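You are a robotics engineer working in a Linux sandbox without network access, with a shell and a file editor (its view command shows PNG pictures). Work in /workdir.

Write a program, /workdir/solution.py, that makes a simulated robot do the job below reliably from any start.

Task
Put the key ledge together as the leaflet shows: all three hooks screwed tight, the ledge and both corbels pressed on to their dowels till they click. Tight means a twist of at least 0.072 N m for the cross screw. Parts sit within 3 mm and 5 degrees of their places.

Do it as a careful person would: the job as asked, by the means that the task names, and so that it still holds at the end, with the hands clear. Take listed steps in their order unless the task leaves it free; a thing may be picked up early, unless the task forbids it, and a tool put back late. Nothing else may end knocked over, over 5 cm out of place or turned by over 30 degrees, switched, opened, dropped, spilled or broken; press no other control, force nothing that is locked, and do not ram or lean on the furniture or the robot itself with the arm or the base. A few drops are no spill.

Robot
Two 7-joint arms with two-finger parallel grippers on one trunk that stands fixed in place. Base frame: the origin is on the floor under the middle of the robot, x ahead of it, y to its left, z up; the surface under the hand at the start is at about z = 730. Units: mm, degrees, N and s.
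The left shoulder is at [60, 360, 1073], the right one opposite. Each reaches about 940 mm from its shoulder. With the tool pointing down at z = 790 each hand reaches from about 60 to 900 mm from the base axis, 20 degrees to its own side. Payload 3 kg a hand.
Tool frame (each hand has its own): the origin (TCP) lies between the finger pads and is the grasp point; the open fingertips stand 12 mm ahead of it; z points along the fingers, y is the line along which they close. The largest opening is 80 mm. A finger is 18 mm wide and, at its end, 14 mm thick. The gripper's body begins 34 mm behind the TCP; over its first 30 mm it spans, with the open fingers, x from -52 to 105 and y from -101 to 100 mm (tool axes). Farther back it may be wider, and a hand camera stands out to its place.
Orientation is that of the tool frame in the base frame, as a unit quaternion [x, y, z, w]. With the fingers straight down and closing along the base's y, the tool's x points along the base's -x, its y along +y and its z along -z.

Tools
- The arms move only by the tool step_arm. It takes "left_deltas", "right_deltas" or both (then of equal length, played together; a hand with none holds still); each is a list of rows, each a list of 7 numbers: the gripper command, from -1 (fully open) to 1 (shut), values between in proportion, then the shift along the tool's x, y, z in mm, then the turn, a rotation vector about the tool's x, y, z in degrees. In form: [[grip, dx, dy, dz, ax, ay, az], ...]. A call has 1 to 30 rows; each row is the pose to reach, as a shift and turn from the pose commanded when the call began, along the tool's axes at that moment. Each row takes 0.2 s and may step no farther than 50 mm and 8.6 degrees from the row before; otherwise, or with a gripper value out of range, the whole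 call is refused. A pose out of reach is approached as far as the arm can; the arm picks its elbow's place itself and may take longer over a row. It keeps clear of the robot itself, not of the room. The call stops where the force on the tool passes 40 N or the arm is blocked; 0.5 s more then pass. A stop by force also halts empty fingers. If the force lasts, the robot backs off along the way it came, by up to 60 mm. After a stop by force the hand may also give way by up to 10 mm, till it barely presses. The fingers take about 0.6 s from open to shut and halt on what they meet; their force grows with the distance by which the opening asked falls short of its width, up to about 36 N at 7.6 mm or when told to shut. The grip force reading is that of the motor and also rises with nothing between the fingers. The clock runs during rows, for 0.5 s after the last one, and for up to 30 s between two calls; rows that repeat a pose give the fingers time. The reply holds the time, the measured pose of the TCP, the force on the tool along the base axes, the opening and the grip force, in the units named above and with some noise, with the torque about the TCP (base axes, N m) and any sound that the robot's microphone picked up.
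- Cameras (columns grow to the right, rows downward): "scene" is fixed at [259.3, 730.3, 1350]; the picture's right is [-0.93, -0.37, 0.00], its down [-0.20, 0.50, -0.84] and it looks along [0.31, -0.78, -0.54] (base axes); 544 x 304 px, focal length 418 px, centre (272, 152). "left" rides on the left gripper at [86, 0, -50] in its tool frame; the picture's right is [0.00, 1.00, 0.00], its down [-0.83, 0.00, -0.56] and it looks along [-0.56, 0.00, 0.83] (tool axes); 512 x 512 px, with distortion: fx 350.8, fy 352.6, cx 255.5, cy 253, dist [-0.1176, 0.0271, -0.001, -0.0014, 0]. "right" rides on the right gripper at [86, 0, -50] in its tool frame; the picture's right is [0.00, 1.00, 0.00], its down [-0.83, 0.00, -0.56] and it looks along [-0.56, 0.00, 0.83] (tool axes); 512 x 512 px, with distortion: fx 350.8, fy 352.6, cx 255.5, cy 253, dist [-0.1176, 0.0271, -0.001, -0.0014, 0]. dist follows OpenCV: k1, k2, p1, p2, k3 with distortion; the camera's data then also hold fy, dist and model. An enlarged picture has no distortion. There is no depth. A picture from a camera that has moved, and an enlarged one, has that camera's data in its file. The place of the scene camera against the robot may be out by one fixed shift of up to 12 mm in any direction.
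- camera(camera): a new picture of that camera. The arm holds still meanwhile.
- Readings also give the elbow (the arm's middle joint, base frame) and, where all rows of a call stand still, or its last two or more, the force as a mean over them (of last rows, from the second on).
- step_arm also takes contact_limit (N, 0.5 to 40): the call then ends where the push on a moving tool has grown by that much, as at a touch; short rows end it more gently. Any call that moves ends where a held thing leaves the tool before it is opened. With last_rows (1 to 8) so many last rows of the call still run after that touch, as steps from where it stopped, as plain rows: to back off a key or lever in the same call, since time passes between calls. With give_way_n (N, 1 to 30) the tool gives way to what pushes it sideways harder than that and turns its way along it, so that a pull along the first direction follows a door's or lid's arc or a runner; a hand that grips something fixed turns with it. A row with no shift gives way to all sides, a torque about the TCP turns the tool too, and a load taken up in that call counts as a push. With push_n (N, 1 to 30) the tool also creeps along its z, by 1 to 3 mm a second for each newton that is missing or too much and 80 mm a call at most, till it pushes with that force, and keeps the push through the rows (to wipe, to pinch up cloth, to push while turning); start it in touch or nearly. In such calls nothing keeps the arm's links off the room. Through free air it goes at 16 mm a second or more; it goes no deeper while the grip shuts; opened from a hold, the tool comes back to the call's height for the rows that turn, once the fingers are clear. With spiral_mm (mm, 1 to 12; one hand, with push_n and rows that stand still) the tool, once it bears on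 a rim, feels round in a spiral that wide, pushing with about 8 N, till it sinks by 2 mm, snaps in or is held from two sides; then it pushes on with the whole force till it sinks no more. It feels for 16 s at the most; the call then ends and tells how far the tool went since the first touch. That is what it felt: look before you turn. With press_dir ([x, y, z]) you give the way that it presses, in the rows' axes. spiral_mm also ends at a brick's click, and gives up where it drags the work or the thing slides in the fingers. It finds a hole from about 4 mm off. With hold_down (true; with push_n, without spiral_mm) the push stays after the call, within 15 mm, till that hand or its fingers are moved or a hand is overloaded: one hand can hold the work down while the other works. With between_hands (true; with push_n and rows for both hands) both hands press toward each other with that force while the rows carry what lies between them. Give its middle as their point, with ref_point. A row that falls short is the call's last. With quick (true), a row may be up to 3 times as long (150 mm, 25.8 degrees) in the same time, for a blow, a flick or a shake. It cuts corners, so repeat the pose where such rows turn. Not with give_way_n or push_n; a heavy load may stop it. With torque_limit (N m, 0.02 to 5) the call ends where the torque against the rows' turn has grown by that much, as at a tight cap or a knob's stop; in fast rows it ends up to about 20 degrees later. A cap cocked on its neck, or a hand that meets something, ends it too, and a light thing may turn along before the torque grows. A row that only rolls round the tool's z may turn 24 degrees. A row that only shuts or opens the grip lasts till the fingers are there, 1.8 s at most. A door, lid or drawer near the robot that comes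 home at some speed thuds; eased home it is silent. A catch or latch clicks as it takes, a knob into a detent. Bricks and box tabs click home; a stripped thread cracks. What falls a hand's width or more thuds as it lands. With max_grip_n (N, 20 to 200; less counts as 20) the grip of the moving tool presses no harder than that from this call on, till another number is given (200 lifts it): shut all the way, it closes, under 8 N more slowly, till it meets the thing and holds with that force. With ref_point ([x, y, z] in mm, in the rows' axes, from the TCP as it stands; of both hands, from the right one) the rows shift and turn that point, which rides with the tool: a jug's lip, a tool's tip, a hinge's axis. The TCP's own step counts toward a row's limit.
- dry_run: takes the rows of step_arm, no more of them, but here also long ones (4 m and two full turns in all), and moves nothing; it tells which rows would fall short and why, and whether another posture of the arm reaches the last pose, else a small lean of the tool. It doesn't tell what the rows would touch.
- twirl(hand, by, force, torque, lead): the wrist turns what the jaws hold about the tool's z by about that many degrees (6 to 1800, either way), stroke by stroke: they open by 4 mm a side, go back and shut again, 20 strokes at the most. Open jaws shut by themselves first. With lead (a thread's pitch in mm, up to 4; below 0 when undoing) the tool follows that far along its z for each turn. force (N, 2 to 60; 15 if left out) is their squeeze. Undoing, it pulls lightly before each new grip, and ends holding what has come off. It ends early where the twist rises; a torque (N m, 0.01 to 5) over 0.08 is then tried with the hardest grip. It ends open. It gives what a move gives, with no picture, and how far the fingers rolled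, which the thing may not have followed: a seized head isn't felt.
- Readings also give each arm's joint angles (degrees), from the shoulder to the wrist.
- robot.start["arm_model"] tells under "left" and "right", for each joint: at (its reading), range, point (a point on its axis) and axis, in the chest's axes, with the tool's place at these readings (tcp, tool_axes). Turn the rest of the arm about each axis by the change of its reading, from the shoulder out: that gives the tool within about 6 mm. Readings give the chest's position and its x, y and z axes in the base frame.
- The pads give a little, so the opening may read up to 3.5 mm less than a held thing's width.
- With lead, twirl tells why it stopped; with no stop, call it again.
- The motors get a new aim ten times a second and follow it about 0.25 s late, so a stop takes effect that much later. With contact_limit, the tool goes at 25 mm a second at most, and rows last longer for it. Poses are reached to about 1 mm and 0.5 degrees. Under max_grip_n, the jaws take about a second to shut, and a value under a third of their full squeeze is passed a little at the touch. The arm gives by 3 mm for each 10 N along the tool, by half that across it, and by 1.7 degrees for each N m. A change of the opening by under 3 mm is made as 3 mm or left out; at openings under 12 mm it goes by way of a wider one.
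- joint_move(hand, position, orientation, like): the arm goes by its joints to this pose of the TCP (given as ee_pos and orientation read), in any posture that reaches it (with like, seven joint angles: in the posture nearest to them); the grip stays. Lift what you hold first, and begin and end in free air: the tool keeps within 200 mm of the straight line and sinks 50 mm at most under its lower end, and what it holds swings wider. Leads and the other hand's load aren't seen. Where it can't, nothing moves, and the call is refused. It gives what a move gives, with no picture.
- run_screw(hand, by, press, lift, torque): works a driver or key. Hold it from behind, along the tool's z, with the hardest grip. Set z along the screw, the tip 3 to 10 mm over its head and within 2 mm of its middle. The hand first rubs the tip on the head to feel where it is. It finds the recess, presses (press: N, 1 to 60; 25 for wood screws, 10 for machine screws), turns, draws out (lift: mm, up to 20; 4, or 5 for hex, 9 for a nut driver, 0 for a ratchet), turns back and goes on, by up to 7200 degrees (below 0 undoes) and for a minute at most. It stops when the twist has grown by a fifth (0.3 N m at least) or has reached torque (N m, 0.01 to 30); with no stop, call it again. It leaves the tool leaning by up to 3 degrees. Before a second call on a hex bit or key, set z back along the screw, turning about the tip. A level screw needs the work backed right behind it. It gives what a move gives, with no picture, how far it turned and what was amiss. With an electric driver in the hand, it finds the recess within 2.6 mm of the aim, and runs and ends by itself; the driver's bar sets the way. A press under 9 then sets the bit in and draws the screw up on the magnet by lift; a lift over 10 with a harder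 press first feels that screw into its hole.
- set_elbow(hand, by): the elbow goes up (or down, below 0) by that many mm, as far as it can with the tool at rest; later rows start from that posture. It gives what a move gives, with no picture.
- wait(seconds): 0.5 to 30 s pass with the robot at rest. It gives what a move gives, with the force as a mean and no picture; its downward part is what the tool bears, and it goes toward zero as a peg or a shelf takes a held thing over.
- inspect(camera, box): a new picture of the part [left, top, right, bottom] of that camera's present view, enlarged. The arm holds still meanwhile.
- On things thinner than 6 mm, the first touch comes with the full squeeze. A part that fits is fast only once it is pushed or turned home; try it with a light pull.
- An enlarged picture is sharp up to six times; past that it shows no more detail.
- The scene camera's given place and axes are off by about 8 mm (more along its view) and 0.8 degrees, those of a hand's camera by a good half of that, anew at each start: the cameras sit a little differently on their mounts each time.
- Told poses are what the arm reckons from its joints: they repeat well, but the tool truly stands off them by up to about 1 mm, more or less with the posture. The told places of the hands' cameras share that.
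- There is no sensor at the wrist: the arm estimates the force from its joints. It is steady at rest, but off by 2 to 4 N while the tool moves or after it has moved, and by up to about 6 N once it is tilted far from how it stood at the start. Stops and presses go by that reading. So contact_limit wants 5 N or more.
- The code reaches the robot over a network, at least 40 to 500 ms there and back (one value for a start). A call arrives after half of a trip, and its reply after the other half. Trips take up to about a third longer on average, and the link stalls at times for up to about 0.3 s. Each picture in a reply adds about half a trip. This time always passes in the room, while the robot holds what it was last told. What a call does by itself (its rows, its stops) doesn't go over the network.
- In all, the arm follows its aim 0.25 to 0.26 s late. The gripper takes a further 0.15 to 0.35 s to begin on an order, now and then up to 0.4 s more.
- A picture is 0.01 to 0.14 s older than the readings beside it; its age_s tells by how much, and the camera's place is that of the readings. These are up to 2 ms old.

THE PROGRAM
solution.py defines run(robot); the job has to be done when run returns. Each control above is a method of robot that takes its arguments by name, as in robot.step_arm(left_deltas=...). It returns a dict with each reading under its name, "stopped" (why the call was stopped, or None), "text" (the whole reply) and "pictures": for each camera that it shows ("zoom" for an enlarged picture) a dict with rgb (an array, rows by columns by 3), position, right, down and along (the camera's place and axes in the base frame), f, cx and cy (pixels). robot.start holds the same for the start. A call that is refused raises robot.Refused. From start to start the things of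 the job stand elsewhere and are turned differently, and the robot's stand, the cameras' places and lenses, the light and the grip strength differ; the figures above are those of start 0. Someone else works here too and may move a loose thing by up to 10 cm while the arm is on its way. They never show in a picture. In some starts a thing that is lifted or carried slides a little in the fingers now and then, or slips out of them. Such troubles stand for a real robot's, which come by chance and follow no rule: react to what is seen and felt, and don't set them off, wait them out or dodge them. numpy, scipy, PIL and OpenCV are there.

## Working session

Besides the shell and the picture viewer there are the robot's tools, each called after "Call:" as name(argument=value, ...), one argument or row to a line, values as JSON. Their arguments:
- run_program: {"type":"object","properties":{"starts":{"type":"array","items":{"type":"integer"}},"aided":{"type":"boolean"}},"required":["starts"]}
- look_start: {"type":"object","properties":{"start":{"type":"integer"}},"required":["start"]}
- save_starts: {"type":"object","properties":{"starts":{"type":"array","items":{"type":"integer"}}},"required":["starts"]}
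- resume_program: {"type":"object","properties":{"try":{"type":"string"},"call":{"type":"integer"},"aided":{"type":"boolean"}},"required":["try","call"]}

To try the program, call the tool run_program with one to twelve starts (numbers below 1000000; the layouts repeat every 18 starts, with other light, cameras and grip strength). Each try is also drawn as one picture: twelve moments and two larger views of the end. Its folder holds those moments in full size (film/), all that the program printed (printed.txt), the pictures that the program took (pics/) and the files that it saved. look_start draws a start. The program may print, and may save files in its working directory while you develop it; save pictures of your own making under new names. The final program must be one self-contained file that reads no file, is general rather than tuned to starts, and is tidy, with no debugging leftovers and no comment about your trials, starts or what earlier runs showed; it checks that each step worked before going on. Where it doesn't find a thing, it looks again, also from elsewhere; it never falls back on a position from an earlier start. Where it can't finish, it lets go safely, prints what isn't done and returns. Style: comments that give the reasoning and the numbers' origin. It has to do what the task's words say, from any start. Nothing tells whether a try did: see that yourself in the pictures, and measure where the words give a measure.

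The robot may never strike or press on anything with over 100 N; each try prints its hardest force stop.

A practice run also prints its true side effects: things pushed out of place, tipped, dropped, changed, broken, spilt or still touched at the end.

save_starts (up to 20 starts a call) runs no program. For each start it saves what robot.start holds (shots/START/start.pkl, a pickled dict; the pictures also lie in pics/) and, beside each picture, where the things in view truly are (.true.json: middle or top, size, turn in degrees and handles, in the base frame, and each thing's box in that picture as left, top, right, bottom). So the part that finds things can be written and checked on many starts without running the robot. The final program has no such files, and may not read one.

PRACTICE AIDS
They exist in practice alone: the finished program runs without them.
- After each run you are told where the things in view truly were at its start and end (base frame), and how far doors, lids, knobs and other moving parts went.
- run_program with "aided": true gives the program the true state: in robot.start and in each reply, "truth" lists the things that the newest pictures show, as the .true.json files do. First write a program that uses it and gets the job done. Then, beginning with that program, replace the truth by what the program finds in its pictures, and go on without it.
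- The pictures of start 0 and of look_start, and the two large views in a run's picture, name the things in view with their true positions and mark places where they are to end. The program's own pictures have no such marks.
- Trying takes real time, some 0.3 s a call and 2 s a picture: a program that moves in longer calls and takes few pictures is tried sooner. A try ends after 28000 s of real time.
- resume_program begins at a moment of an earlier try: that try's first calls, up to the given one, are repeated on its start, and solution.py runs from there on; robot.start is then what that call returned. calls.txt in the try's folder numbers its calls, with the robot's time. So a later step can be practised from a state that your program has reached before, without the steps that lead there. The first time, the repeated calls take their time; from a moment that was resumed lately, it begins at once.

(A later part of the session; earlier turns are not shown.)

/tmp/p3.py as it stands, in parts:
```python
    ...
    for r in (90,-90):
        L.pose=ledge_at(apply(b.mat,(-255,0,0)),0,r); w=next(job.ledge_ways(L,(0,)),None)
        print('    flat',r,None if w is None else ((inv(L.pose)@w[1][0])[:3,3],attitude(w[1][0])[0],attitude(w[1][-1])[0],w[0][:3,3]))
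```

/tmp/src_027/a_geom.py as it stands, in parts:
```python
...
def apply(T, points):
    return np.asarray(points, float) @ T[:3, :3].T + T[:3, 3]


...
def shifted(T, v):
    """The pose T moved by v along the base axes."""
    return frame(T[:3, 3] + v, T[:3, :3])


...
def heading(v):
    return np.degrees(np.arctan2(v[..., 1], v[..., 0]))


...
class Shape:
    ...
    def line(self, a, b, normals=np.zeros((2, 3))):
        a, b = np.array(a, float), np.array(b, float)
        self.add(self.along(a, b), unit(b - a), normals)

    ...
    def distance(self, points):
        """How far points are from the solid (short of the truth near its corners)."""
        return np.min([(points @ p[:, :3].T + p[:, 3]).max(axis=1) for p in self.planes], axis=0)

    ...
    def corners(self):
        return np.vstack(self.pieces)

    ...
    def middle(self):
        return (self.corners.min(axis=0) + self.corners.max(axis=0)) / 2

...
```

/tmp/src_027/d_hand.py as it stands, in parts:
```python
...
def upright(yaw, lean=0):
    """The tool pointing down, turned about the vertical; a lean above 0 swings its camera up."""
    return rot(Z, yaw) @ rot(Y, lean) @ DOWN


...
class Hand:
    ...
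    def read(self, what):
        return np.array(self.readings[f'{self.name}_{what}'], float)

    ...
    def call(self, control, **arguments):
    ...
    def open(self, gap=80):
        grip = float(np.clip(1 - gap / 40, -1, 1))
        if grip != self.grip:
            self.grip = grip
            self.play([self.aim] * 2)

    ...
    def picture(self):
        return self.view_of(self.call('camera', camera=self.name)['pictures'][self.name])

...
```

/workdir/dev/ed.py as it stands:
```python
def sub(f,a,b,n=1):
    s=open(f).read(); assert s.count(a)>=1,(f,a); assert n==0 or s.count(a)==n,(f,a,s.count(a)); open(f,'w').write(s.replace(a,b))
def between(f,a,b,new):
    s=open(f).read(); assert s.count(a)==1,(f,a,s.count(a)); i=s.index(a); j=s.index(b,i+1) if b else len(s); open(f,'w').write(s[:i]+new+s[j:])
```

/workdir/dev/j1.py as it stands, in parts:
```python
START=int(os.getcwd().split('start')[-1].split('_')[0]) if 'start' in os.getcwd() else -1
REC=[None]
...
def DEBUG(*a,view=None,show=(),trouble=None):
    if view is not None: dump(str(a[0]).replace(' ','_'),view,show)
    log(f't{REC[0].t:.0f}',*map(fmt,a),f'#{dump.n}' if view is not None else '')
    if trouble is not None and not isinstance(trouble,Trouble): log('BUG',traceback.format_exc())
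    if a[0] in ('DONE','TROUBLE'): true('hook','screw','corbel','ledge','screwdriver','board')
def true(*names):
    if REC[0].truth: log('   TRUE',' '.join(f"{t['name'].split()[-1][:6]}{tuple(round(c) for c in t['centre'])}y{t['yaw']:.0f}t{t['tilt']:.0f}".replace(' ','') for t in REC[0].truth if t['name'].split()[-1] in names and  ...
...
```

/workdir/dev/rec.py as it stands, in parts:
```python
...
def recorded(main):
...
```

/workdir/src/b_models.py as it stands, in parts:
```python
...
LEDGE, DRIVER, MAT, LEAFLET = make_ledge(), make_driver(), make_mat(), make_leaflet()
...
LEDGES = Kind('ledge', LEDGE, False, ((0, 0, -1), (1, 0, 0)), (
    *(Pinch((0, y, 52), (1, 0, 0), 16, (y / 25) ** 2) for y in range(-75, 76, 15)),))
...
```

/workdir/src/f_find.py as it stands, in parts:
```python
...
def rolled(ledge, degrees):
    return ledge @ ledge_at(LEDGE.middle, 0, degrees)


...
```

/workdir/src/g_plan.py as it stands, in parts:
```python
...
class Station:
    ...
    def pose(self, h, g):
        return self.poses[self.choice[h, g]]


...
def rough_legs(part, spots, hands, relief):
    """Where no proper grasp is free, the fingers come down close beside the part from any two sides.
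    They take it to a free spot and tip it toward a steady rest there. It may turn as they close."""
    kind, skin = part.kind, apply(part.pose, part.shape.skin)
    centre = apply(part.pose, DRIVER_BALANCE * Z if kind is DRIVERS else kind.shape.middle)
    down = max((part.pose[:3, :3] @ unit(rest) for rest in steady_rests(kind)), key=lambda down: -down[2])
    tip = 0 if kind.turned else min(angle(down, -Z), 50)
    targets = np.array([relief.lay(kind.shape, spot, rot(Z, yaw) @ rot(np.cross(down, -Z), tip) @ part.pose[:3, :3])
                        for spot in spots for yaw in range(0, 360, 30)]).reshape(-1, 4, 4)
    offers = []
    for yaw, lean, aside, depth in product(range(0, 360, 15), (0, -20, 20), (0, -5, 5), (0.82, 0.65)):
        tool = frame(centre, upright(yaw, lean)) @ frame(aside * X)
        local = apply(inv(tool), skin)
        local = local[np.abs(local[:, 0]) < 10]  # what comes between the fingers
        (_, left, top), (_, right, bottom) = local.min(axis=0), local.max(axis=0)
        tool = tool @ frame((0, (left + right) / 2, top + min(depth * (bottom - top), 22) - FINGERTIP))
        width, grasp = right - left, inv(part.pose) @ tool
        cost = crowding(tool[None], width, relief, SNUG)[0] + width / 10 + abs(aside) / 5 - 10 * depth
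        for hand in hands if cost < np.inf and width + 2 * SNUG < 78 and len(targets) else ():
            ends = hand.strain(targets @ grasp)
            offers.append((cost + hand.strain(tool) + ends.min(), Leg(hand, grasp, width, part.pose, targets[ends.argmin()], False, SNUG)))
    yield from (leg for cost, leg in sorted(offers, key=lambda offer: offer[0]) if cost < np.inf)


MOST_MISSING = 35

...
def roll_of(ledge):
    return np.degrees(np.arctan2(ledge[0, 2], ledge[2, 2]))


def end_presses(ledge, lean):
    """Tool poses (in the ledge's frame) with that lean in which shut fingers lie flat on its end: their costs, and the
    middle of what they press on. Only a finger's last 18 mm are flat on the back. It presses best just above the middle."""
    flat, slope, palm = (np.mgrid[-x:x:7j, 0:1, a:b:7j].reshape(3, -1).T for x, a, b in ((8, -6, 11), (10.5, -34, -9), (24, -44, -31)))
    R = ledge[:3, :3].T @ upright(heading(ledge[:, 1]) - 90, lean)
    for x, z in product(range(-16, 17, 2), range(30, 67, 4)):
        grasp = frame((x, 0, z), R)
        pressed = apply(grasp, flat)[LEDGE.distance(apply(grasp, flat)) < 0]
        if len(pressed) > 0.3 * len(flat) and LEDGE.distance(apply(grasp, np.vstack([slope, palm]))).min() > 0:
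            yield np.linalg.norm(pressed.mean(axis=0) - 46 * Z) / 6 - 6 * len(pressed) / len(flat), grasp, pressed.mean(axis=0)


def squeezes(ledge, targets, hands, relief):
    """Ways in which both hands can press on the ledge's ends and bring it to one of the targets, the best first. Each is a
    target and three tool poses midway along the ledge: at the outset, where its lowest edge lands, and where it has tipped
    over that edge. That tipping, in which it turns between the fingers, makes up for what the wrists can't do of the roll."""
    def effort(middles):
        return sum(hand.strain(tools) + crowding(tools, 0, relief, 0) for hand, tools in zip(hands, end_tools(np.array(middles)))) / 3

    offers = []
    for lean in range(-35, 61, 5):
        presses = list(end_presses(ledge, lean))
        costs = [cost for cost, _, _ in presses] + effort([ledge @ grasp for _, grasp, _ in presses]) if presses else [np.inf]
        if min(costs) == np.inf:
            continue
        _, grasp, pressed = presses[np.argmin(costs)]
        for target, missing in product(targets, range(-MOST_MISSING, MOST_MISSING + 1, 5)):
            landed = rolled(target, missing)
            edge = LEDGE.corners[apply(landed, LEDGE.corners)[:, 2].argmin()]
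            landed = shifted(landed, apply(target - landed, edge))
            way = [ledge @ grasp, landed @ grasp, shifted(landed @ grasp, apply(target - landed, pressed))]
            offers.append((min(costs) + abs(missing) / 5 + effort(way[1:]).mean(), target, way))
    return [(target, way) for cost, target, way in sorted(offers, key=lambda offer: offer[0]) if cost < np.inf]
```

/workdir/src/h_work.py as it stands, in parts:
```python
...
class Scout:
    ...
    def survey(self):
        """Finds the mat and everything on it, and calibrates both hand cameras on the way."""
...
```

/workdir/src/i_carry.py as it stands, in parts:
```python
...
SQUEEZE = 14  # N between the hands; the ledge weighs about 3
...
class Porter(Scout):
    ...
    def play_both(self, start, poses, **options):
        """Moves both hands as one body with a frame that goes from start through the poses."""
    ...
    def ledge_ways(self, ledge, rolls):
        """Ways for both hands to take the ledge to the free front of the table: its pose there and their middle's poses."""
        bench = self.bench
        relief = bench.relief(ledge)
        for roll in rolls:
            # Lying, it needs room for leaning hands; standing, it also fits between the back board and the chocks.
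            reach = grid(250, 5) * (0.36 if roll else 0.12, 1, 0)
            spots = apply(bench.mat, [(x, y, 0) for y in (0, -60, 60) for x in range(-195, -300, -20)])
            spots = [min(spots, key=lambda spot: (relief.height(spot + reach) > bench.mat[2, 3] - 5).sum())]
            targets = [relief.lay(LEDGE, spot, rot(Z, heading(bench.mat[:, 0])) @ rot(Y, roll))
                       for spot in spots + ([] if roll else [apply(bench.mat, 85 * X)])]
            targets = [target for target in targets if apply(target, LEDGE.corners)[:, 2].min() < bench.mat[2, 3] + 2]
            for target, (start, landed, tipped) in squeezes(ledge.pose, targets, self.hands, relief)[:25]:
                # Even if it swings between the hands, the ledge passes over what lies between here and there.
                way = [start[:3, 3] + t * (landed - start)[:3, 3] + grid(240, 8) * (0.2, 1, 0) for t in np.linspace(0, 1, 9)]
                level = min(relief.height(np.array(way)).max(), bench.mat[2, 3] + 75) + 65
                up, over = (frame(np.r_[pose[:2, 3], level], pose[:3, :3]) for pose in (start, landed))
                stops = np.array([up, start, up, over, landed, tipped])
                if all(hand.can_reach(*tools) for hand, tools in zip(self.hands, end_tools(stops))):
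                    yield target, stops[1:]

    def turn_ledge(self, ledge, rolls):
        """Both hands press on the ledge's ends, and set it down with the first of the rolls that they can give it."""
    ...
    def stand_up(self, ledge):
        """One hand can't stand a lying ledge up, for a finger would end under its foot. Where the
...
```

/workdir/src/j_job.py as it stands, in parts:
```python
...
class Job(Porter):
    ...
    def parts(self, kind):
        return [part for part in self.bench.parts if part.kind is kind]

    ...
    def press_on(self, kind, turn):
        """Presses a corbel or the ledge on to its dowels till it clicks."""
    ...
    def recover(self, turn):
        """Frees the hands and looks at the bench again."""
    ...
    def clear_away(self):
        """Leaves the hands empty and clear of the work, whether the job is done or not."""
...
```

```bash
cd /workdir; cat > /tmp/e1.py <<'E'
exec(open('dev/ed.py').read())
between('src/g_plan.py','def end_presses(','def squeezes(','''def end_presses(ledge, lean):
    """Tool poses (in the ledge's frame) with that lean in which shut fingers lie flat on its end, each with its cost and the
    middle of what it presses on. Only a finger's last 18 mm are flat on the back. It presses best just above the middle."""
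    flat, slope, palm = (np.mgrid[-x:x:7j, 0:1, a:b:7j].reshape(3, -1).T for x, a, b in ((8, -6, 11), (10.5, -34, -9), (24, -44, -31)))
    R = ledge[:3, :3].T @ upright(heading(ledge[:, 1]) - 90, lean)
    for x in range(-16, 17, 2):
        offers = []
        for grasp in (frame((x, 0, z), R) for z in range(30, 67, 4)):
            pressed = apply(grasp, flat)[LEDGE.distance(apply(grasp, flat)) < 0]
            if len(pressed) > 0.3 * len(flat) and LEDGE.distance(apply(grasp, np.vstack([slope, palm]))).min() > 0:
                offers.append((np.linalg.norm(pressed.mean(axis=0) - 46 * Z) / 6 - 6 * len(pressed) / len(flat), grasp, pressed.mean(axis=0)))
        yield from sorted(offers, key=lambda offer: offer[0])[:1]


''')
s=open('src/g_plan.py').read(); s=s[:s.index('    offers = []\n    for lean in range(-35')]+'''    offers = []
    for cost, grasp, pressed in (press for lean in range(-35, 61, 5) for press in end_presses(ledge, lean)):
        cost += effort([ledge @ grasp])[0]
        for target in targets if cost < np.inf else ():
            missing = np.arange(-MOST_MISSING, MOST_MISSING + 1, 5)
            landings = np.array([tipped_over_edge(target, turn) for turn in missing])
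            ends = [shifted(landed @ grasp, apply(target - landed, pressed)) for landed in landings]
            costs = cost + np.abs(missing) / 5 + (effort(landings @ grasp) + effort(ends)) / 2
            offers += [(costs[n], target, (ledge @ grasp, landings[n] @ grasp, ends[n])) for n in np.argsort(costs)[:2]]
    return [(target, way) for cost, target, way in sorted(offers, key=lambda offer: offer[0]) if cost < np.inf]
'''
s=s.replace('def squeezes(','''def tipped_over_edge(ledge, roll):
    tipped = rolled(ledge, roll)
    return shifted(tipped, apply(ledge - tipped, LEDGE.corners[apply(tipped, LEDGE.corners)[:, 2].argmin()]))


def squeezes(''')
open('src/g_plan.py','w').write(s)
sub('src/i_carry.py','(0.36 if roll else 0.12, 1, 0)','(0.36 if roll > 0 else 0.15, 1, 0)')
sub('src/i_carry.py','self.hands, relief)[:25]','self.hands, relief)[:60]')
sub('src/i_carry.py','range(-195, -300, -20)','range(-200, -300, -15)')
E
python3 /tmp/e1.py; sed -i "s/(-255,0,0)/(-260 if r>0 else -200,0,0)/" /tmp/p3.py; timeout 250 python3 /tmp/p3.py
cat > dev/x5.py <<'E'
LIMIT,CPU_LIMIT=800,500
def main(robot):
    REC[0]=robot; job=Job(robot); job.survey(); L=job.bench.parts[0]; true('ledge')
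    if START in (1,9):
        def rows(start,up,over,landed,tipped):
            now=lambda: frame((job.left.aim+job.right.aim)[:3,3]/2,job.right.aim[:3,:3])
            o=dict(between_hands=True,push_n=SQUEEZE)
            job.play_both(start,[start]*5+[shifted(start,8*Z)]+line(shifted(start,8*Z),up,25,8),**o)
            job.left.call('wait',seconds=1.0); DEBUG('waited',job.left.read('force'),job.right.read('force'),job.left.pose[:3,3],job.right.pose[:3,3]); job.left.picture(); true('ledge')
            job.play_both(now(),line(now(),over,25,5)+line(over,shifted(landed,8*Z),25,8),**o); job.left.picture(); true('ledge')
            job.play_both(now(),line(now(),shifted(landed,-2*Z),2.5,8)+line(shifted(landed,-2*Z),shifted(tipped,-2*Z),3,8),**o); job.left.picture(); true('ledge')
        job.squeeze_rows=rows
    for roll in (90,-90) if START in (0,1) else (-90,90):
        try:
            job.turn_ledge(L,(roll,)); DEBUG('LAID',roll_of(L.pose),L.lost); true('ledge')
            job.stand_up(L); DEBUG('STOOD',roll_of(L.pose),L.lost); true('ledge')
        except Trouble as t:
            DEBUG('TROUBLE',t); job.focus=L; job.recover(1)
    job.press_on(LEDGES,0); true('ledge'); job.clear_away()
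run=recorded(main)
E
dev/mk.sh dev/j1.py dev/x5.py
```

```text
0 NONE
    flat 90 (array([-10.,   0.,  50.]), array([ 0., 35., -0.]), array([ -0., -30.,   0.]), array([730.2, -33.8, 737.9]))
    flat -90 (array([ 6.,  0., 46.]), array([  0., -10.,   0.]), array([ 0., 50., -0.]), array([415.2, -33.6, 729.8]))
1 -57 [ 6.  0. 50.] [ 0. -0.  0.] [-0.1 57.   0. ] [0. 0. 0.] target [0. 0. 1.] [465.7  67.2 729.6] 0.8
    flat 90 (array([-10.,   0.,  50.]), array([ 0., 35., -0.]), array([  0., -30.,   0.]), array([780.7,  67.7, 737.6]))
    flat -90 (array([ 8.,  0., 46.]), array([  0., -15.,   0.]), array([-0.1, 55. ,  0. ]), array([465.7,  67.2, 729.6]))
2 95 [-6.  0. 46.] [ 0. 10. -0.] [ 0.  5. -0.] [0. 0. 0.] target [-1.  0.  0.] [321.   17.5 737.7] 1.7
2 95 [-8. -0. 50.] [ 0. 45. -0.] [ -0. -25.   0.] [-17.    0.   -0.7] target [0. 0. 1.] [730.   17.4 737.8] 0.8
    flat 90 (array([-8.,  0., 50.]), array([ 0., 45., -0.]), array([ -0., -25.,   0.]), array([730. ,  17.4, 737.8]))
    flat -90 (array([ 6.,  0., 46.]), array([  0., -10.,   0.]), array([ 0., 60., -0.]), array([415. ,  17.4, 729.7]))
3 69 [-4.  0. 50.] [ 0.  5. -0.] [  0. -29.   0.] [-29.5  -0.    3.9] target [0. 0. 1.] [780.3  66.6 737.7] 0.9
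    flat 90 (array([-10.,   0.,  50.]), array([ 0., 40., -0.]), array([  0., -30.,   0.]), array([780.3,  66.6, 737.7]))
    flat -90 (array([ 8.,  0., 46.]), array([  0., -15.,   0.]), array([-0.1, 60. ,  0. ]), array([450.3,  66.2, 729.7]))
9 -57 [ 6.  0. 54.] [  0. -10.   0.] [ 0. 47. -0.] [0. 0. 0.] target [0. 0. 1.] [530.4 -82.8 729.8] 0.6
    flat 90 (array([-8.,  0., 50.]), array([ 0., 45., -0.]), array([ -0., -25.,   0.]), array([830.4, -82.8, 737.8]))
    flat -90 (array([ 8.,  0., 46.]), array([  0., -20.,   0.]), array([ 0., 60., -0.]), array([530.4, -82.8, 729.8]))
```

```bash
cd /workdir; sed -i 's/^MOST_MISSING = 35/MOST_MISSING = 45/' src/g_plan.py; dev/mk.sh dev/j1.py dev/x5.py; timeout 100 python3 /tmp/p3.py | head -3
```

```text
0 NONE
    flat 90 (array([-10.,   0.,  50.]), array([ 0., 35., -0.]), array([ -0., -30.,   0.]), array([730.2, -33.8, 737.9]))
    flat -90 (array([ 6.,  0., 46.]), array([  0., -10.,   0.]), array([ 0., 50., -0.]), array([415.2, -33.6, 729.8]))
```

Call:
run_program(
  starts=[0,1,2,9],
  aided=true,
)

```text
start 0: the program ran to its end; ended at 466 s after 206 calls; force stops 0; side effects: none; picture: runs/028_start0/film.png
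truly, at the start (base frame, mm): key hook middle [478.0, 96.0, 757.0], turned -98.0 degrees; key hook middle [504.0, 221.0, 758.0], turned 64.0 degrees; key hook middle [499.0, 48.0, 758.0], turned 105.0 degrees; cross screw middle [594.0, 254.0, 749.0], turned -179.0 degrees; ledge middle [765.0, -33.0, 772.0], turned -90.0 degrees; cross screw middle [554.0, -62.0, 749.0], turned 174.0 degrees; corbel middle [701.0, 232.0, 765.0], turned -90.0 degrees; corbel middle [743.0, 293.0, 765.0], turned -65.0 degrees; cross screw middle [494.0, -161.0, 749.0], turned -174.0 degrees; cross screwdriver middle [640.0, -323.0, 753.0], turned 0.0 degrees; back board middle [645.0, -33.0, 753.0], turned -90.0 degrees; blue work board middle [640.0, -33.0, 741.0], turned -90.0 degrees; leaflet middle [927.0, -114.0, 863.0], turned -92.0 degrees
truly, at the end (base frame, mm): key hook middle [477.0, 96.0, 757.0], turned -98.0 degrees; key hook middle [504.0, 221.0, 758.0], turned 64.0 degrees; key hook middle [499.0, 48.0, 758.0], turned 105.0 degrees; cross screw middle [594.0, 254.0, 749.0], turned -179.0 degrees; ledge middle [697.0, -33.0, 791.0], turned -90.0 degrees; cross screw middle [554.0, -62.0, 749.0], turned 174.0 degrees; corbel middle [701.0, 232.0, 765.0], turned -90.0 degrees; corbel middle [743.0, 293.0, 765.0], turned -65.0 degrees; cross screw middle [494.0, -161.0, 749.0], turned -174.0 degrees; cross screwdriver middle [640.0, -323.0, 753.0], turned 0.0 degrees

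start 1: the program ran to its end; ended at 397 s after 182 calls; force stops 0; side effects: none; picture: runs/028_start1/film.png
truly, at the start (base frame, mm): key hook middle [610.0, 380.0, 758.0], turned -38.0 degrees; key hook middle [549.0, 229.0, 758.0], turned -75.0 degrees; key hook middle [533.0, 9.0, 758.0], turned 111.0 degrees; cross screw middle [598.0, 85.0, 749.0], turned -13.0 degrees; ledge middle [815.0, 67.0, 772.0], turned -90.0 degrees; cross screw middle [527.0, 298.0, 741.0], turned -136.0 degrees; corbel middle [780.0, 390.0, 765.0], turned -23.0 degrees; corbel middle [681.0, 393.0, 765.0], turned 36.0 degrees; cross screw middle [549.0, -101.0, 749.0], turned -8.0 degrees; cross screwdriver middle [690.0, -223.0, 753.0], turned 0.0 degrees; back board middle [695.0, 67.0, 753.0], turned -90.0 degrees; blue work board middle [690.0, 67.0, 741.0], turned -90.0 degrees; leaflet middle [965.0, 47.0, 863.0], turned -89.0 degrees
truly, at the end (base frame, mm): key hook middle [610.0, 380.0, 758.0], turned -38.0 degrees; ledge middle [747.0, 66.0, 791.0], turned -90.0 degrees; corbel middle [780.0, 390.0, 765.0], turned -23.0 degrees; corbel middle [681.0, 393.0, 765.0], turned 36.0 degrees; cross screw middle [549.0, -101.0, 749.0], turned -8.0 degrees; cross screwdriver middle [690.0, -223.0, 753.0], turned 0.0 degrees

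start 2: the program ran to its end; ended at 446 s after 204 calls; force stops 0; side effects: none; picture: runs/028_start2/film.png
truly, at the start (base frame, mm): key hook middle [549.0, 317.0, 758.0], turned 172.0 degrees; key hook middle [692.0, 362.0, 758.0], turned -158.0 degrees; key hook middle [475.0, 63.0, 756.0], turned -41.0 degrees; cross screw middle [495.0, 207.0, 749.0], turned 96.0 degrees; ledge middle [765.0, 17.0, 772.0], turned -90.0 degrees; cross screw middle [528.0, 75.0, 749.0], turned -141.0 degrees; corbel middle [701.0, 282.0, 765.0], turned -90.0 degrees; corbel middle [617.0, 368.0, 763.0], turned -139.0 degrees; cross screw middle [494.0, -176.0, 749.0], turned 9.0 degrees; cross screwdriver middle [640.0, -273.0, 753.0], turned 0.0 degrees; back board middle [645.0, 17.0, 753.0], turned -90.0 degrees; blue work board middle [640.0, 17.0, 741.0], turned -90.0 degrees
truly, at the end (base frame, mm): key hook middle [549.0, 317.0, 758.0], turned 172.0 degrees; key hook middle [692.0, 362.0, 758.0], turned -158.0 degrees; key hook middle [475.0, 63.0, 756.0], turned -41.0 degrees; ledge middle [697.0, 17.0, 791.0], turned -90.0 degrees; corbel middle [701.0, 282.0, 765.0], turned -90.0 degrees; corbel middle [617.0, 368.0, 763.0], turned -139.0 degrees; cross screw middle [494.0, -176.0, 749.0], turned 9.0 degrees; cross screwdriver middle [640.0, -273.0, 753.0], turned 0.0 degrees

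start 9: the program ran to its end; ended at 372 s after 174 calls; force stops 0; side effects: none; picture: runs/028_start9/film.png
truly, at the start (base frame, mm): key hook middle [704.0, 228.0, 758.0], turned -70.0 degrees; key hook middle [603.0, -33.0, 758.0], turned -88.0 degrees; key hook middle [606.0, 216.0, 758.0], turned 131.0 degrees; cross screw middle [618.0, 9.0, 749.0], turned -37.0 degrees; ledge middle [865.0, -83.0, 772.0], turned -90.0 degrees; cross screw middle [614.0, -270.0, 749.0], turned 113.0 degrees; corbel middle [850.0, 218.0, 765.0], turned 177.0 degrees; corbel middle [730.0, 285.0, 757.0], turned 128.0 degrees; cross screw middle [643.0, -71.0, 749.0], turned -40.0 degrees; back board middle [745.0, -83.0, 753.0], turned -90.0 degrees; blue work board middle [740.0, -83.0, 741.0], turned -90.0 degrees; cross screwdriver middle [740.0, -373.0, 753.0], turned 0.0 degrees
truly, at the end (base frame, mm): key hook middle [704.0, 228.0, 758.0], turned -70.0 degrees; key hook middle [603.0, -33.0, 758.0], turned -88.0 degrees; key hook middle [606.0, 216.0, 758.0], turned 131.0 degrees; cross screw middle [618.0, 9.0, 749.0], turned -37.0 degrees; ledge middle [797.0, -82.0, 791.0], turned -90.0 degrees; cross screw middle [614.0, -270.0, 749.0], turned 113.0 degrees; corbel middle [850.0, 218.0, 765.0], turned 177.0 degrees; corbel middle [730.0, 285.0, 757.0], turned 128.0 degrees; cross screw middle [643.0, -71.0, 749.0], turned -40.0 degrees; cross screwdriver middle [740.0, -373.0, 753.0], turned 0.0 degrees
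```

```bash
cd /workdir; for s in 0 1 2 9; do echo "=== $s"; grep -v -E "review|elbow|   now|coarse|^ *[0-9]+ t[0-9]+ +\[|board|classify|found|calibrated" runs/028_start$s/log.txt | cut -c1-230 | head -60; done
```

```text
=== 0
   92    TRUE ledge(765,-33,772)y-90t0
   93 t127 squeeze [-10.   0.  50.] [ -0.02 -35.     0.  ] [ 0.15 49.7  -0.  ] 90.00 [321.11 -33.57 737.89] [ 1.21 -0.   -4.13] 
  121 t159 both None [369.4 188.9 749.2] [ 369.3 -256.8  749.5] [-1.21 -0.36  3.3 ] [-4.2 15.4 10.6] [ -2.4 -14.8  15.4] 
  154 t205 ledge [353.48 -30.8  738.68] [-1. -0.  0.] 90.27 0.78 1288.00 
  154 t205 LAID 89.72 False 
  154    TRUE ledge(354,-30,738)y-90t90
  155 t205 squeeze [-8.  0. 50.] [-0.21 45.    0.  ] [  0.01 -34.72   0.  ] 0.00 [730.11 -33.77 737.95] [-8.45  0.   -1.11] 
  178 t240 both None [724.1 188.6 790.4] [ 724.3 -254.7  789.9] [1.62 0.72 3.29] [ 0.2 14.7  4.2] [  4.2 -14.9   2.4] 
  214 t283 ledge [728.61 -31.75 772.79] [-0. -0.  1.] 90.03 0.77 1324.00 
  214 t283 STOOD 0.17 False 
  214    TRUE ledge(729,-31,772)y-90t0
  215 t283 TROUBLE the hands can't get at the ledge's ends 
  243 t322 ledge [728.75 -31.98 772.79] [-0. -0.  1.] 90.04 0.77 1266.00 
  312 t412 leg right True 6 16 0.17 0.16 [-0.  0. 54.] 
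  320 t424 sight ledge [ 0.42 -1.34  0.3 ] [-0.2   0.01 -0.55] 1.00 #1
  327 t432 gripped right 15.80 16 [0.12 0.2  0.31] lean 0.00 [ 1.5 -1.8  1.5] 
  333 t436 load ledge [ 0.   -0.14 -0.18] [-0.03  0.44  0.06] 0.99 15.80 #2
  336 t438 load ledge [ 0.   -0.12 -0.31] [-0.03  0.35  0.05] 0.97 15.80 #3
  348   [198 step_arm t=449.0] stopped in row 7 (right hand): the force on the tool changed by as much as was asked
  350 t450 lowered [ 0.26 -0.12 15.48] [ 0.06 -0.02 11.28] [ 1.8 -2.2 -1.9] 
  356   [200 step_arm t=452.4] stopped in row 8 (right hand): the force on the tool changed by as much as was asked
  356 t452 nudged 10.68 
  362   [201 step_arm t=455.1] the right tool went since the first touch: [-0.2, -0.4, -10.2] | heard: snap | stopped in row 3 (right hand): it sank and bears again, or is held from two sides; the commanded pose is now the measure
  362 t455 spiralled 0.58 
  362 t455 pressed [ 0.48 -1.1   0.58] [-2.  -2.  -0.2] 1 
  365    TRUE ledge(697,-33,791)y-90t0
  371 end; robot time 466.1 cpu 40
=== 1
   94    TRUE ledge(815,67,772)y-90t0
   95 t127 squeeze [-8.  0. 54.] [  0.06 -35.     0.  ] [ 0.02 44.91 -0.  ] 90.00 [371.68  67.26 737.59] [ 2.68  0.   -8.89] 
  119 t158 both None [806.9 290.6 841.6] [ 808.2 -156.   841.9] [-0.12 -0.22 -2.44] [ 0.8 11.2 -0.9] [-1.3 -9.5 -0.6] 
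  120 t160 waited [ 0.8 11.3  0. ] [-1.2 -9.5 -0.4] [806.9 290.4 842.1] [ 809.  -156.   841.7] 
  121    TRUE ledge(816,67,817)y-90t1
  124 t165 both None [423.5 290.2 765.1] [ 421.  -155.2  762. ] [0.17 0.17 0.83] [-0.1 15.2 -1.6] [  2.9 -12.5   0.7] 
  125    TRUE ledge(398,68,750)y-91t79
  127 t167 both None [425.8 290.2 746.5] [ 423.6 -155.1  745.1] [-0.07  0.22  1.97] [-0.2 16.7 -0.7] [  0.6 -11.6  14. ] 
  128    TRUE ledge(400,68,738)y-91t90
  160 t211 ledge [401.28  71.23 738.39] [-1.  0. -0.] 89.43 0.82 1466.00 
  160 t211 LAID 90.04 False 
  160    TRUE ledge(401,71,738)y-91t90
  162 t211 squeeze [-8.  0. 50.] [ 0.45 45.   -0.  ] [ -0.03 -35.04   0.  ] 0.00 [780.68  67.82 737.58] [-8.43 -0.01 -1.14] 
  183 t244 both None [419.9 292.6 842.9] [ 415.4 -152.9  843.3] [ 0.37 -1.2  -1.06] [ 1.3 15.4 -5.4] [  2.8 -12.2  -0.8] 
  185 t246 waited [ 1.4 15.6 -5.1] [  2.9 -12.4  -0.7] [419.8 292.6 842.9] [ 415.4 -152.9  843.4] 
  185    TRUE ledge(400,70,834)y-91t90
  189 t250 both None [781.7 290.6 795. ] [ 783.8 -155.4  798.1] [ 1.14 -0.22 -1.05] [ 0.1 13.6  0.6] [ -1.7 -12.9   1. ] 
  190    TRUE ledge(790,68,777)y-90t9
  195 t253 both None [773.7 290.5 789.9] [ 776.5 -155.5  790.6] [ 1.92 -0.31  3.79] [ 4.1 12.8  9.8] [  0.6 -14.6   3.5] 
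  195    TRUE ledge(785,67,772)y-90t3
  230 t297 ledge [783.52  70.71 772.3 ] [-0.  0.  1.] 90.42 0.78 1268.00 
  230 t297 STOOD 0.18 False 
  230    TRUE ledge(783,70,772)y-90t0
  230 t297 TROUBLE the hands can't get at the ledge's ends 
  261 t340 ledge [783.47  70.69 772.32] [-0.  0.  1.] 90.41 0.79 1270.00 
  262 t340 leg left True 6 16 9.99 10.08 [-0.    0.35 53.97] 
  266 t348 sight ledge [-0.61  1.12  0.25] [ 0.08 -0.06 -0.02] 1.00 #1
  272 t357 gripped left 15.90 16 [-0.12  0.2   0.36] lean 10.00 [1.6 1.  0.8] 
  278 t361 load ledge [ 0.08 -0.13  0.52] [-0.07  0.18 -0.16] 0.97 15.90 #2
  282 t364 load ledge [ 0.07 -0.13  0.48] [-0.07  0.16 -0.16] 0.93 15.90 #3
  296   [174 step_arm t=375.9] stopped in row 7 (left hand): the force on the tool changed by as much as was asked
  298 t377 lowered [-0.26 -0.01 15.7 ] [-0.26  0.59 12.  ] [ 1.7  2.4 -1.4] 
  306   [176 step_arm t=381.3] stopped in row 18 (left hand): the force on the tool changed by as much as was asked
  306 t381 nudged 2.31 
  315   [177 step_arm t=385.3] heard: snap | stopped in row 16 (left hand): the force on the tool changed by as much as was asked
  315 t385 pressed [0.13 0.65 0.91] [ 0.8  2.5 -1.2] 1 
  320    TRUE ledge(747,66,791)y-90t0
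  325 end; robot time 397.1 cpu 32
=== 2
   94    TRUE ledge(765,17,772)y-90t0
   95 t130 TROUBLE the hands can't get at the ledge's ends 
  118 t166 ledge [764.83  17.13 772.7 ] [-0.  0.  1.] 90.07 0.93 1274.00 
  119 t166 squeeze [-8.  0. 54.] [  0.04 -35.     0.  ] [-0.12 49.95  0.  ] 90.00 [321.01  17.51 737.72] [ 1.15 -0.   -4.5 ] 
  138 t200 both None [373.3 238.6 746.9] [ 375.9 -206.   746. ] [ 0.04 -1.21  2.59] [-2.  14.  12.9] [ -1.3 -15.8   2.8] 
  172 t243 ledge [341.79  22.46 738.52] [1.   0.   0.05] 90.07 0.85 1378.00 
  172 t243 LAID -87.14 False 
  172    TRUE ledge(344,22,738)y-90t90
  174 t243 squeeze [ 6.  0. 46.] [-0.02 15.    0.  ] [-0.3  62.14  0.  ] 0.00 [415.01  17.51 729.72] [31.97 -0.    5.11] 
  198 t278 both None [419.9 240.3 775.1] [ 421.3 -205.5  776.5] [ 0.46 -0.11 -1.26] [ 1.3 14.4  1.5] [ -1.9 -13.3  -2.6] 
  232 t324 ledge [412.6   23.32 738.74] [-1.  0.  0.] 90.28 0.80 1526.00 
  233 t324 squeeze [-8.  0. 46.] [-0.19 40.    0.  ] [ -0.12 -34.9    0.  ] 0.00 [730.01  17.5  737.75] [-11.76   0.    -1.27] 
  254 t357 both None [725.5 239.9 786.4] [ 726.  -204.5  786.6] [3.05 0.2  3.45] [-0.3 13.9  7. ] [  2.7 -17.7   6.1] 
  289 t399 ledge [728.85  19.96 772.77] [-0.  0.  1.] 90.05 0.93 1252.00 
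  289 t399 STOOD 0.07 False 
  289    TRUE ledge(729,20,772)y-90t0
  291 t399 leg left True 6 16 0.14 0.11 [-0.  0. 54.] 
  295 t407 sight ledge [-0.21  0.04  0.34] [ 0.09 -0.02  0.01] 1.00 #1
  303 t416 gripped left 15.90 16 [ 0.28 -0.74  0.39] lean 0.00 [-2.3 -0.7 -0.8] 
  310 t420 load ledge [ 0.01 -0.06  0.24] [-0.01  0.15  0.13] 0.99 15.90 #2
  314 t423 load ledge [ 0.01 -0.06  0.16] [-0.01  0.11  0.11] 0.99 15.90 #3
  322   [197 step_arm t=429.7] stopped in row 14 (left hand): the force on the tool changed by as much as was asked
  323 t431 lowered [ 0.1   0.18 16.33] [0.1  0.48 2.43] [-0.2  0.6 -2.8] 
  331   [199 step_arm t=434.6] heard: snap | stopped in row 17 (left hand): the force on the tool changed by as much as was asked
  331 t435 pressed [0.55 0.7  1.12] [-1.3  2.8 -1.4] 1 
  334    TRUE ledge(697,17,791)y-90t0
  339 end; robot time 445.9 cpu 36
=== 9
   86    TRUE ledge(865,-83,772)y-90t0
   87 t117 TROUBLE the hands can't get at the ledge's ends 
  110 t152 ledge [865.38 -82.9  772.34] [0. 0. 1.] 90.00 0.93 1252.00 
  110 t152 squeeze [-8.  0. 54.] [  0. -35.   0.] [-0.01 45.09  0.  ] 90.00 [451.39 -82.72 737.69] [ 2.68 -0.   -8.89] 
  131 t183 both None [858.2 139.  841.5] [ 858.8 -306.1  842.1] [ 1.15 -0.64 -1.61] [ 0.4 11.2  0. ] [  0.  -11.6  -1.7] 
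  132 t184 waited [ 0.6 11.5  0. ] [ -0.3 -12.1  -1.7] [858.2 139.2 841.6] [ 858.  -305.8  841.8] 
  132    TRUE ledge(867,-84,819)y-90t2
  136 t189 both None [502.6 140.3 761.4] [ 499.6 -304.8  761.8] [-0.69  0.5  -1.22] [ 0.5 13.2 -0.7] [  0.4 -15.2  -1.3] 
  137    TRUE ledge(480,-82,749)y-91t81
  138 t192 both None [506.2 139.8 747.8] [ 503.4 -305.2  745.4] [0.33 0.05 2.67] [-0.7 13.9  4.2] [ -4.4 -14.3  12.4] 
  139    TRUE ledge(483,-82,738)y-91t90
  171 t233 ledge [483.09 -79.03 738.29] [-1.  0.  0.] 89.64 0.87 1514.00 
  171 t233 LAID 89.97 False 
  171    TRUE ledge(483,-79,738)y-90t90
  173 t233 squeeze [-8. -0. 50.] [ 0.28 45.   -0.  ] [ -0.07 -34.97   0.  ] 0.00 [830.39 -82.94 737.68] [-8.46  0.   -1.1 ] 
  193 t265 both None [500.6 143.4 841.5] [ 498.8 -301.8  842.7] [ 0.62 -0.06 -1.29] [-0.9 12.7 -1.3] [  1.2 -14.6  -0.8] 
  195 t267 waited [ 1.  13.4 -0.5] [  1.3 -14.7  -1.3] [501.  143.2 842.1] [ 498.6 -301.8  842.8] 
  195    TRUE ledge(484,-79,832)y-90t90
  199 t271 both None [829.7 138.5 795.3] [ 829.8 -305.8  798.1] [-1.56 -0.71 -1.  ] [-0.6 14.1 -0.3] [  0.2 -14.6  -0.5] 
  200    TRUE ledge(838,-84,779)y-90t10
  202 t274 both None [824.4 138.7 789.3] [ 827.3 -306.   790.3] [ 2.99 -0.71  3.21] [ 3.1 14.6  8.7] [ -1.2 -15.   -1.6] 
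  203    TRUE ledge(836,-84,773)y-90t5
  238 t317 ledge [832.83 -82.31 772.64] [0. 0. 1.] 90.91 0.91 1256.00 
  238 t317 STOOD -0.18 False 
  238    TRUE ledge(833,-82,772)y-89t0
  239 t317 leg right True 6 16 11.27 10.00 [ 0.   -0.35 53.97] 
  248 t330 sight ledge [-0.21 -0.51 -0.01] [-0.22  0.26 -0.08] 1.00 #1
  254 t339 gripped right 15.90 16 [-0.15  0.81  0.1 ] lean 11.17 [1.5 0.7 0.2] 
  260 t343 load ledge [ 0.04 -0.13  0.17] [-0.01 -0.    0.11] 0.98 15.90 #2
  264 t345 load ledge [ 0.04 -0.12  0.19] [-0.01  0.01  0.1 ] 0.93 15.90 #3
  269   [166 step_arm t=350.8] stopped in row 7 (right hand): the force on the tool changed by as much as was asked
  271 t352 lowered [-0.14  0.19 15.72] [ 0.56 -0.41 11.42] [-0.5 -2.2 -1.7] 
  277   [168 step_arm t=355.8] stopped in row 16 (right hand): the force on the tool changed by as much as was asked
  277 t356 nudged 2.12 
  285   [169 step_arm t=359.9] heard: snap | stopped in row 18 (right hand): the force on the tool changed by as much as was asked
  285 t360 pressed [ 0.73 -0.77  0.82] [-1.4 -4.   0.4] 1 
  288    TRUE ledge(797,-82,791)y-90t0
  293 end; robot time 371.6 cpu 26
```

```bash
cd /workdir && wc -l src/*.py && ls dev && cat dev/mk.sh && cat dev/ed.py
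```

```text
   228 src/a_geom.py
   201 src/b_models.py
   148 src/c_view.py
   319 src/d_hand.py
   113 src/e_bench.py
   275 src/f_find.py
   191 src/g_plan.py
   246 src/h_work.py
   253 src/i_carry.py
   455 src/j_job.py
  2429 total
a1.py
a10.py
a11.py
a2.py
a3.py
a4.py
a5.py
a6.py
a7.py
a8.py
a9.py
base.py
bn.py
dist.py
dv.py
e1.py
e2.py
e3.py
e4.py
e5.py
e6.py
e7.py
e8.py
ecommon.py
ed.py
f1.py
f2.py
f3.py
f4.py
fake.py
fk.sh
fl.py
fl2.py
ik.py
j1.py
k1.py
k2.py
k3.py
k4.py
k5.py
k6.py
k7.py
k8.py
l2.py
lg.sh
lst.py
m.png
m2.png
m3.png
mL.png
mR.png
mc.py
mk.sh
mon.sh
mon.txt
mont.py
mount005_start0L.npy
mount005_start0R.npy
mount005_start4L.npy
mount005_start4R.npy
mountL.npy
mountR.npy
o1.txt
o2.txt
old_geom.py
p1.py
p2.py
rb.py
rec.py
rs.py
rv.py
t1.py
t2.py
t3.py
t4.py
t5.py
t7.py
tj.py
tp.py
vis0.py
w1.py
x1.py
x2.py
x3.py
x4.py
x5.py
#!/bin/bash
cd /workdir; cat src/[a-z]_*.py dev/rec.py "$@" > solution.py; python3 -c "import solution"
def sub(f,a,b,n=1):
    s=open(f).read(); assert s.count(a)>=1,(f,a); assert n==0 or s.count(a)==n,(f,a,s.count(a)); open(f,'w').write(s.replace(a,b))
def between(f,a,b,new):
    s=open(f).read(); assert s.count(a)==1,(f,a,s.count(a)); i=s.index(a); j=s.index(b,i+1) if b else len(s); open(f,'w').write(s[:i]+new+s[j:])
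```

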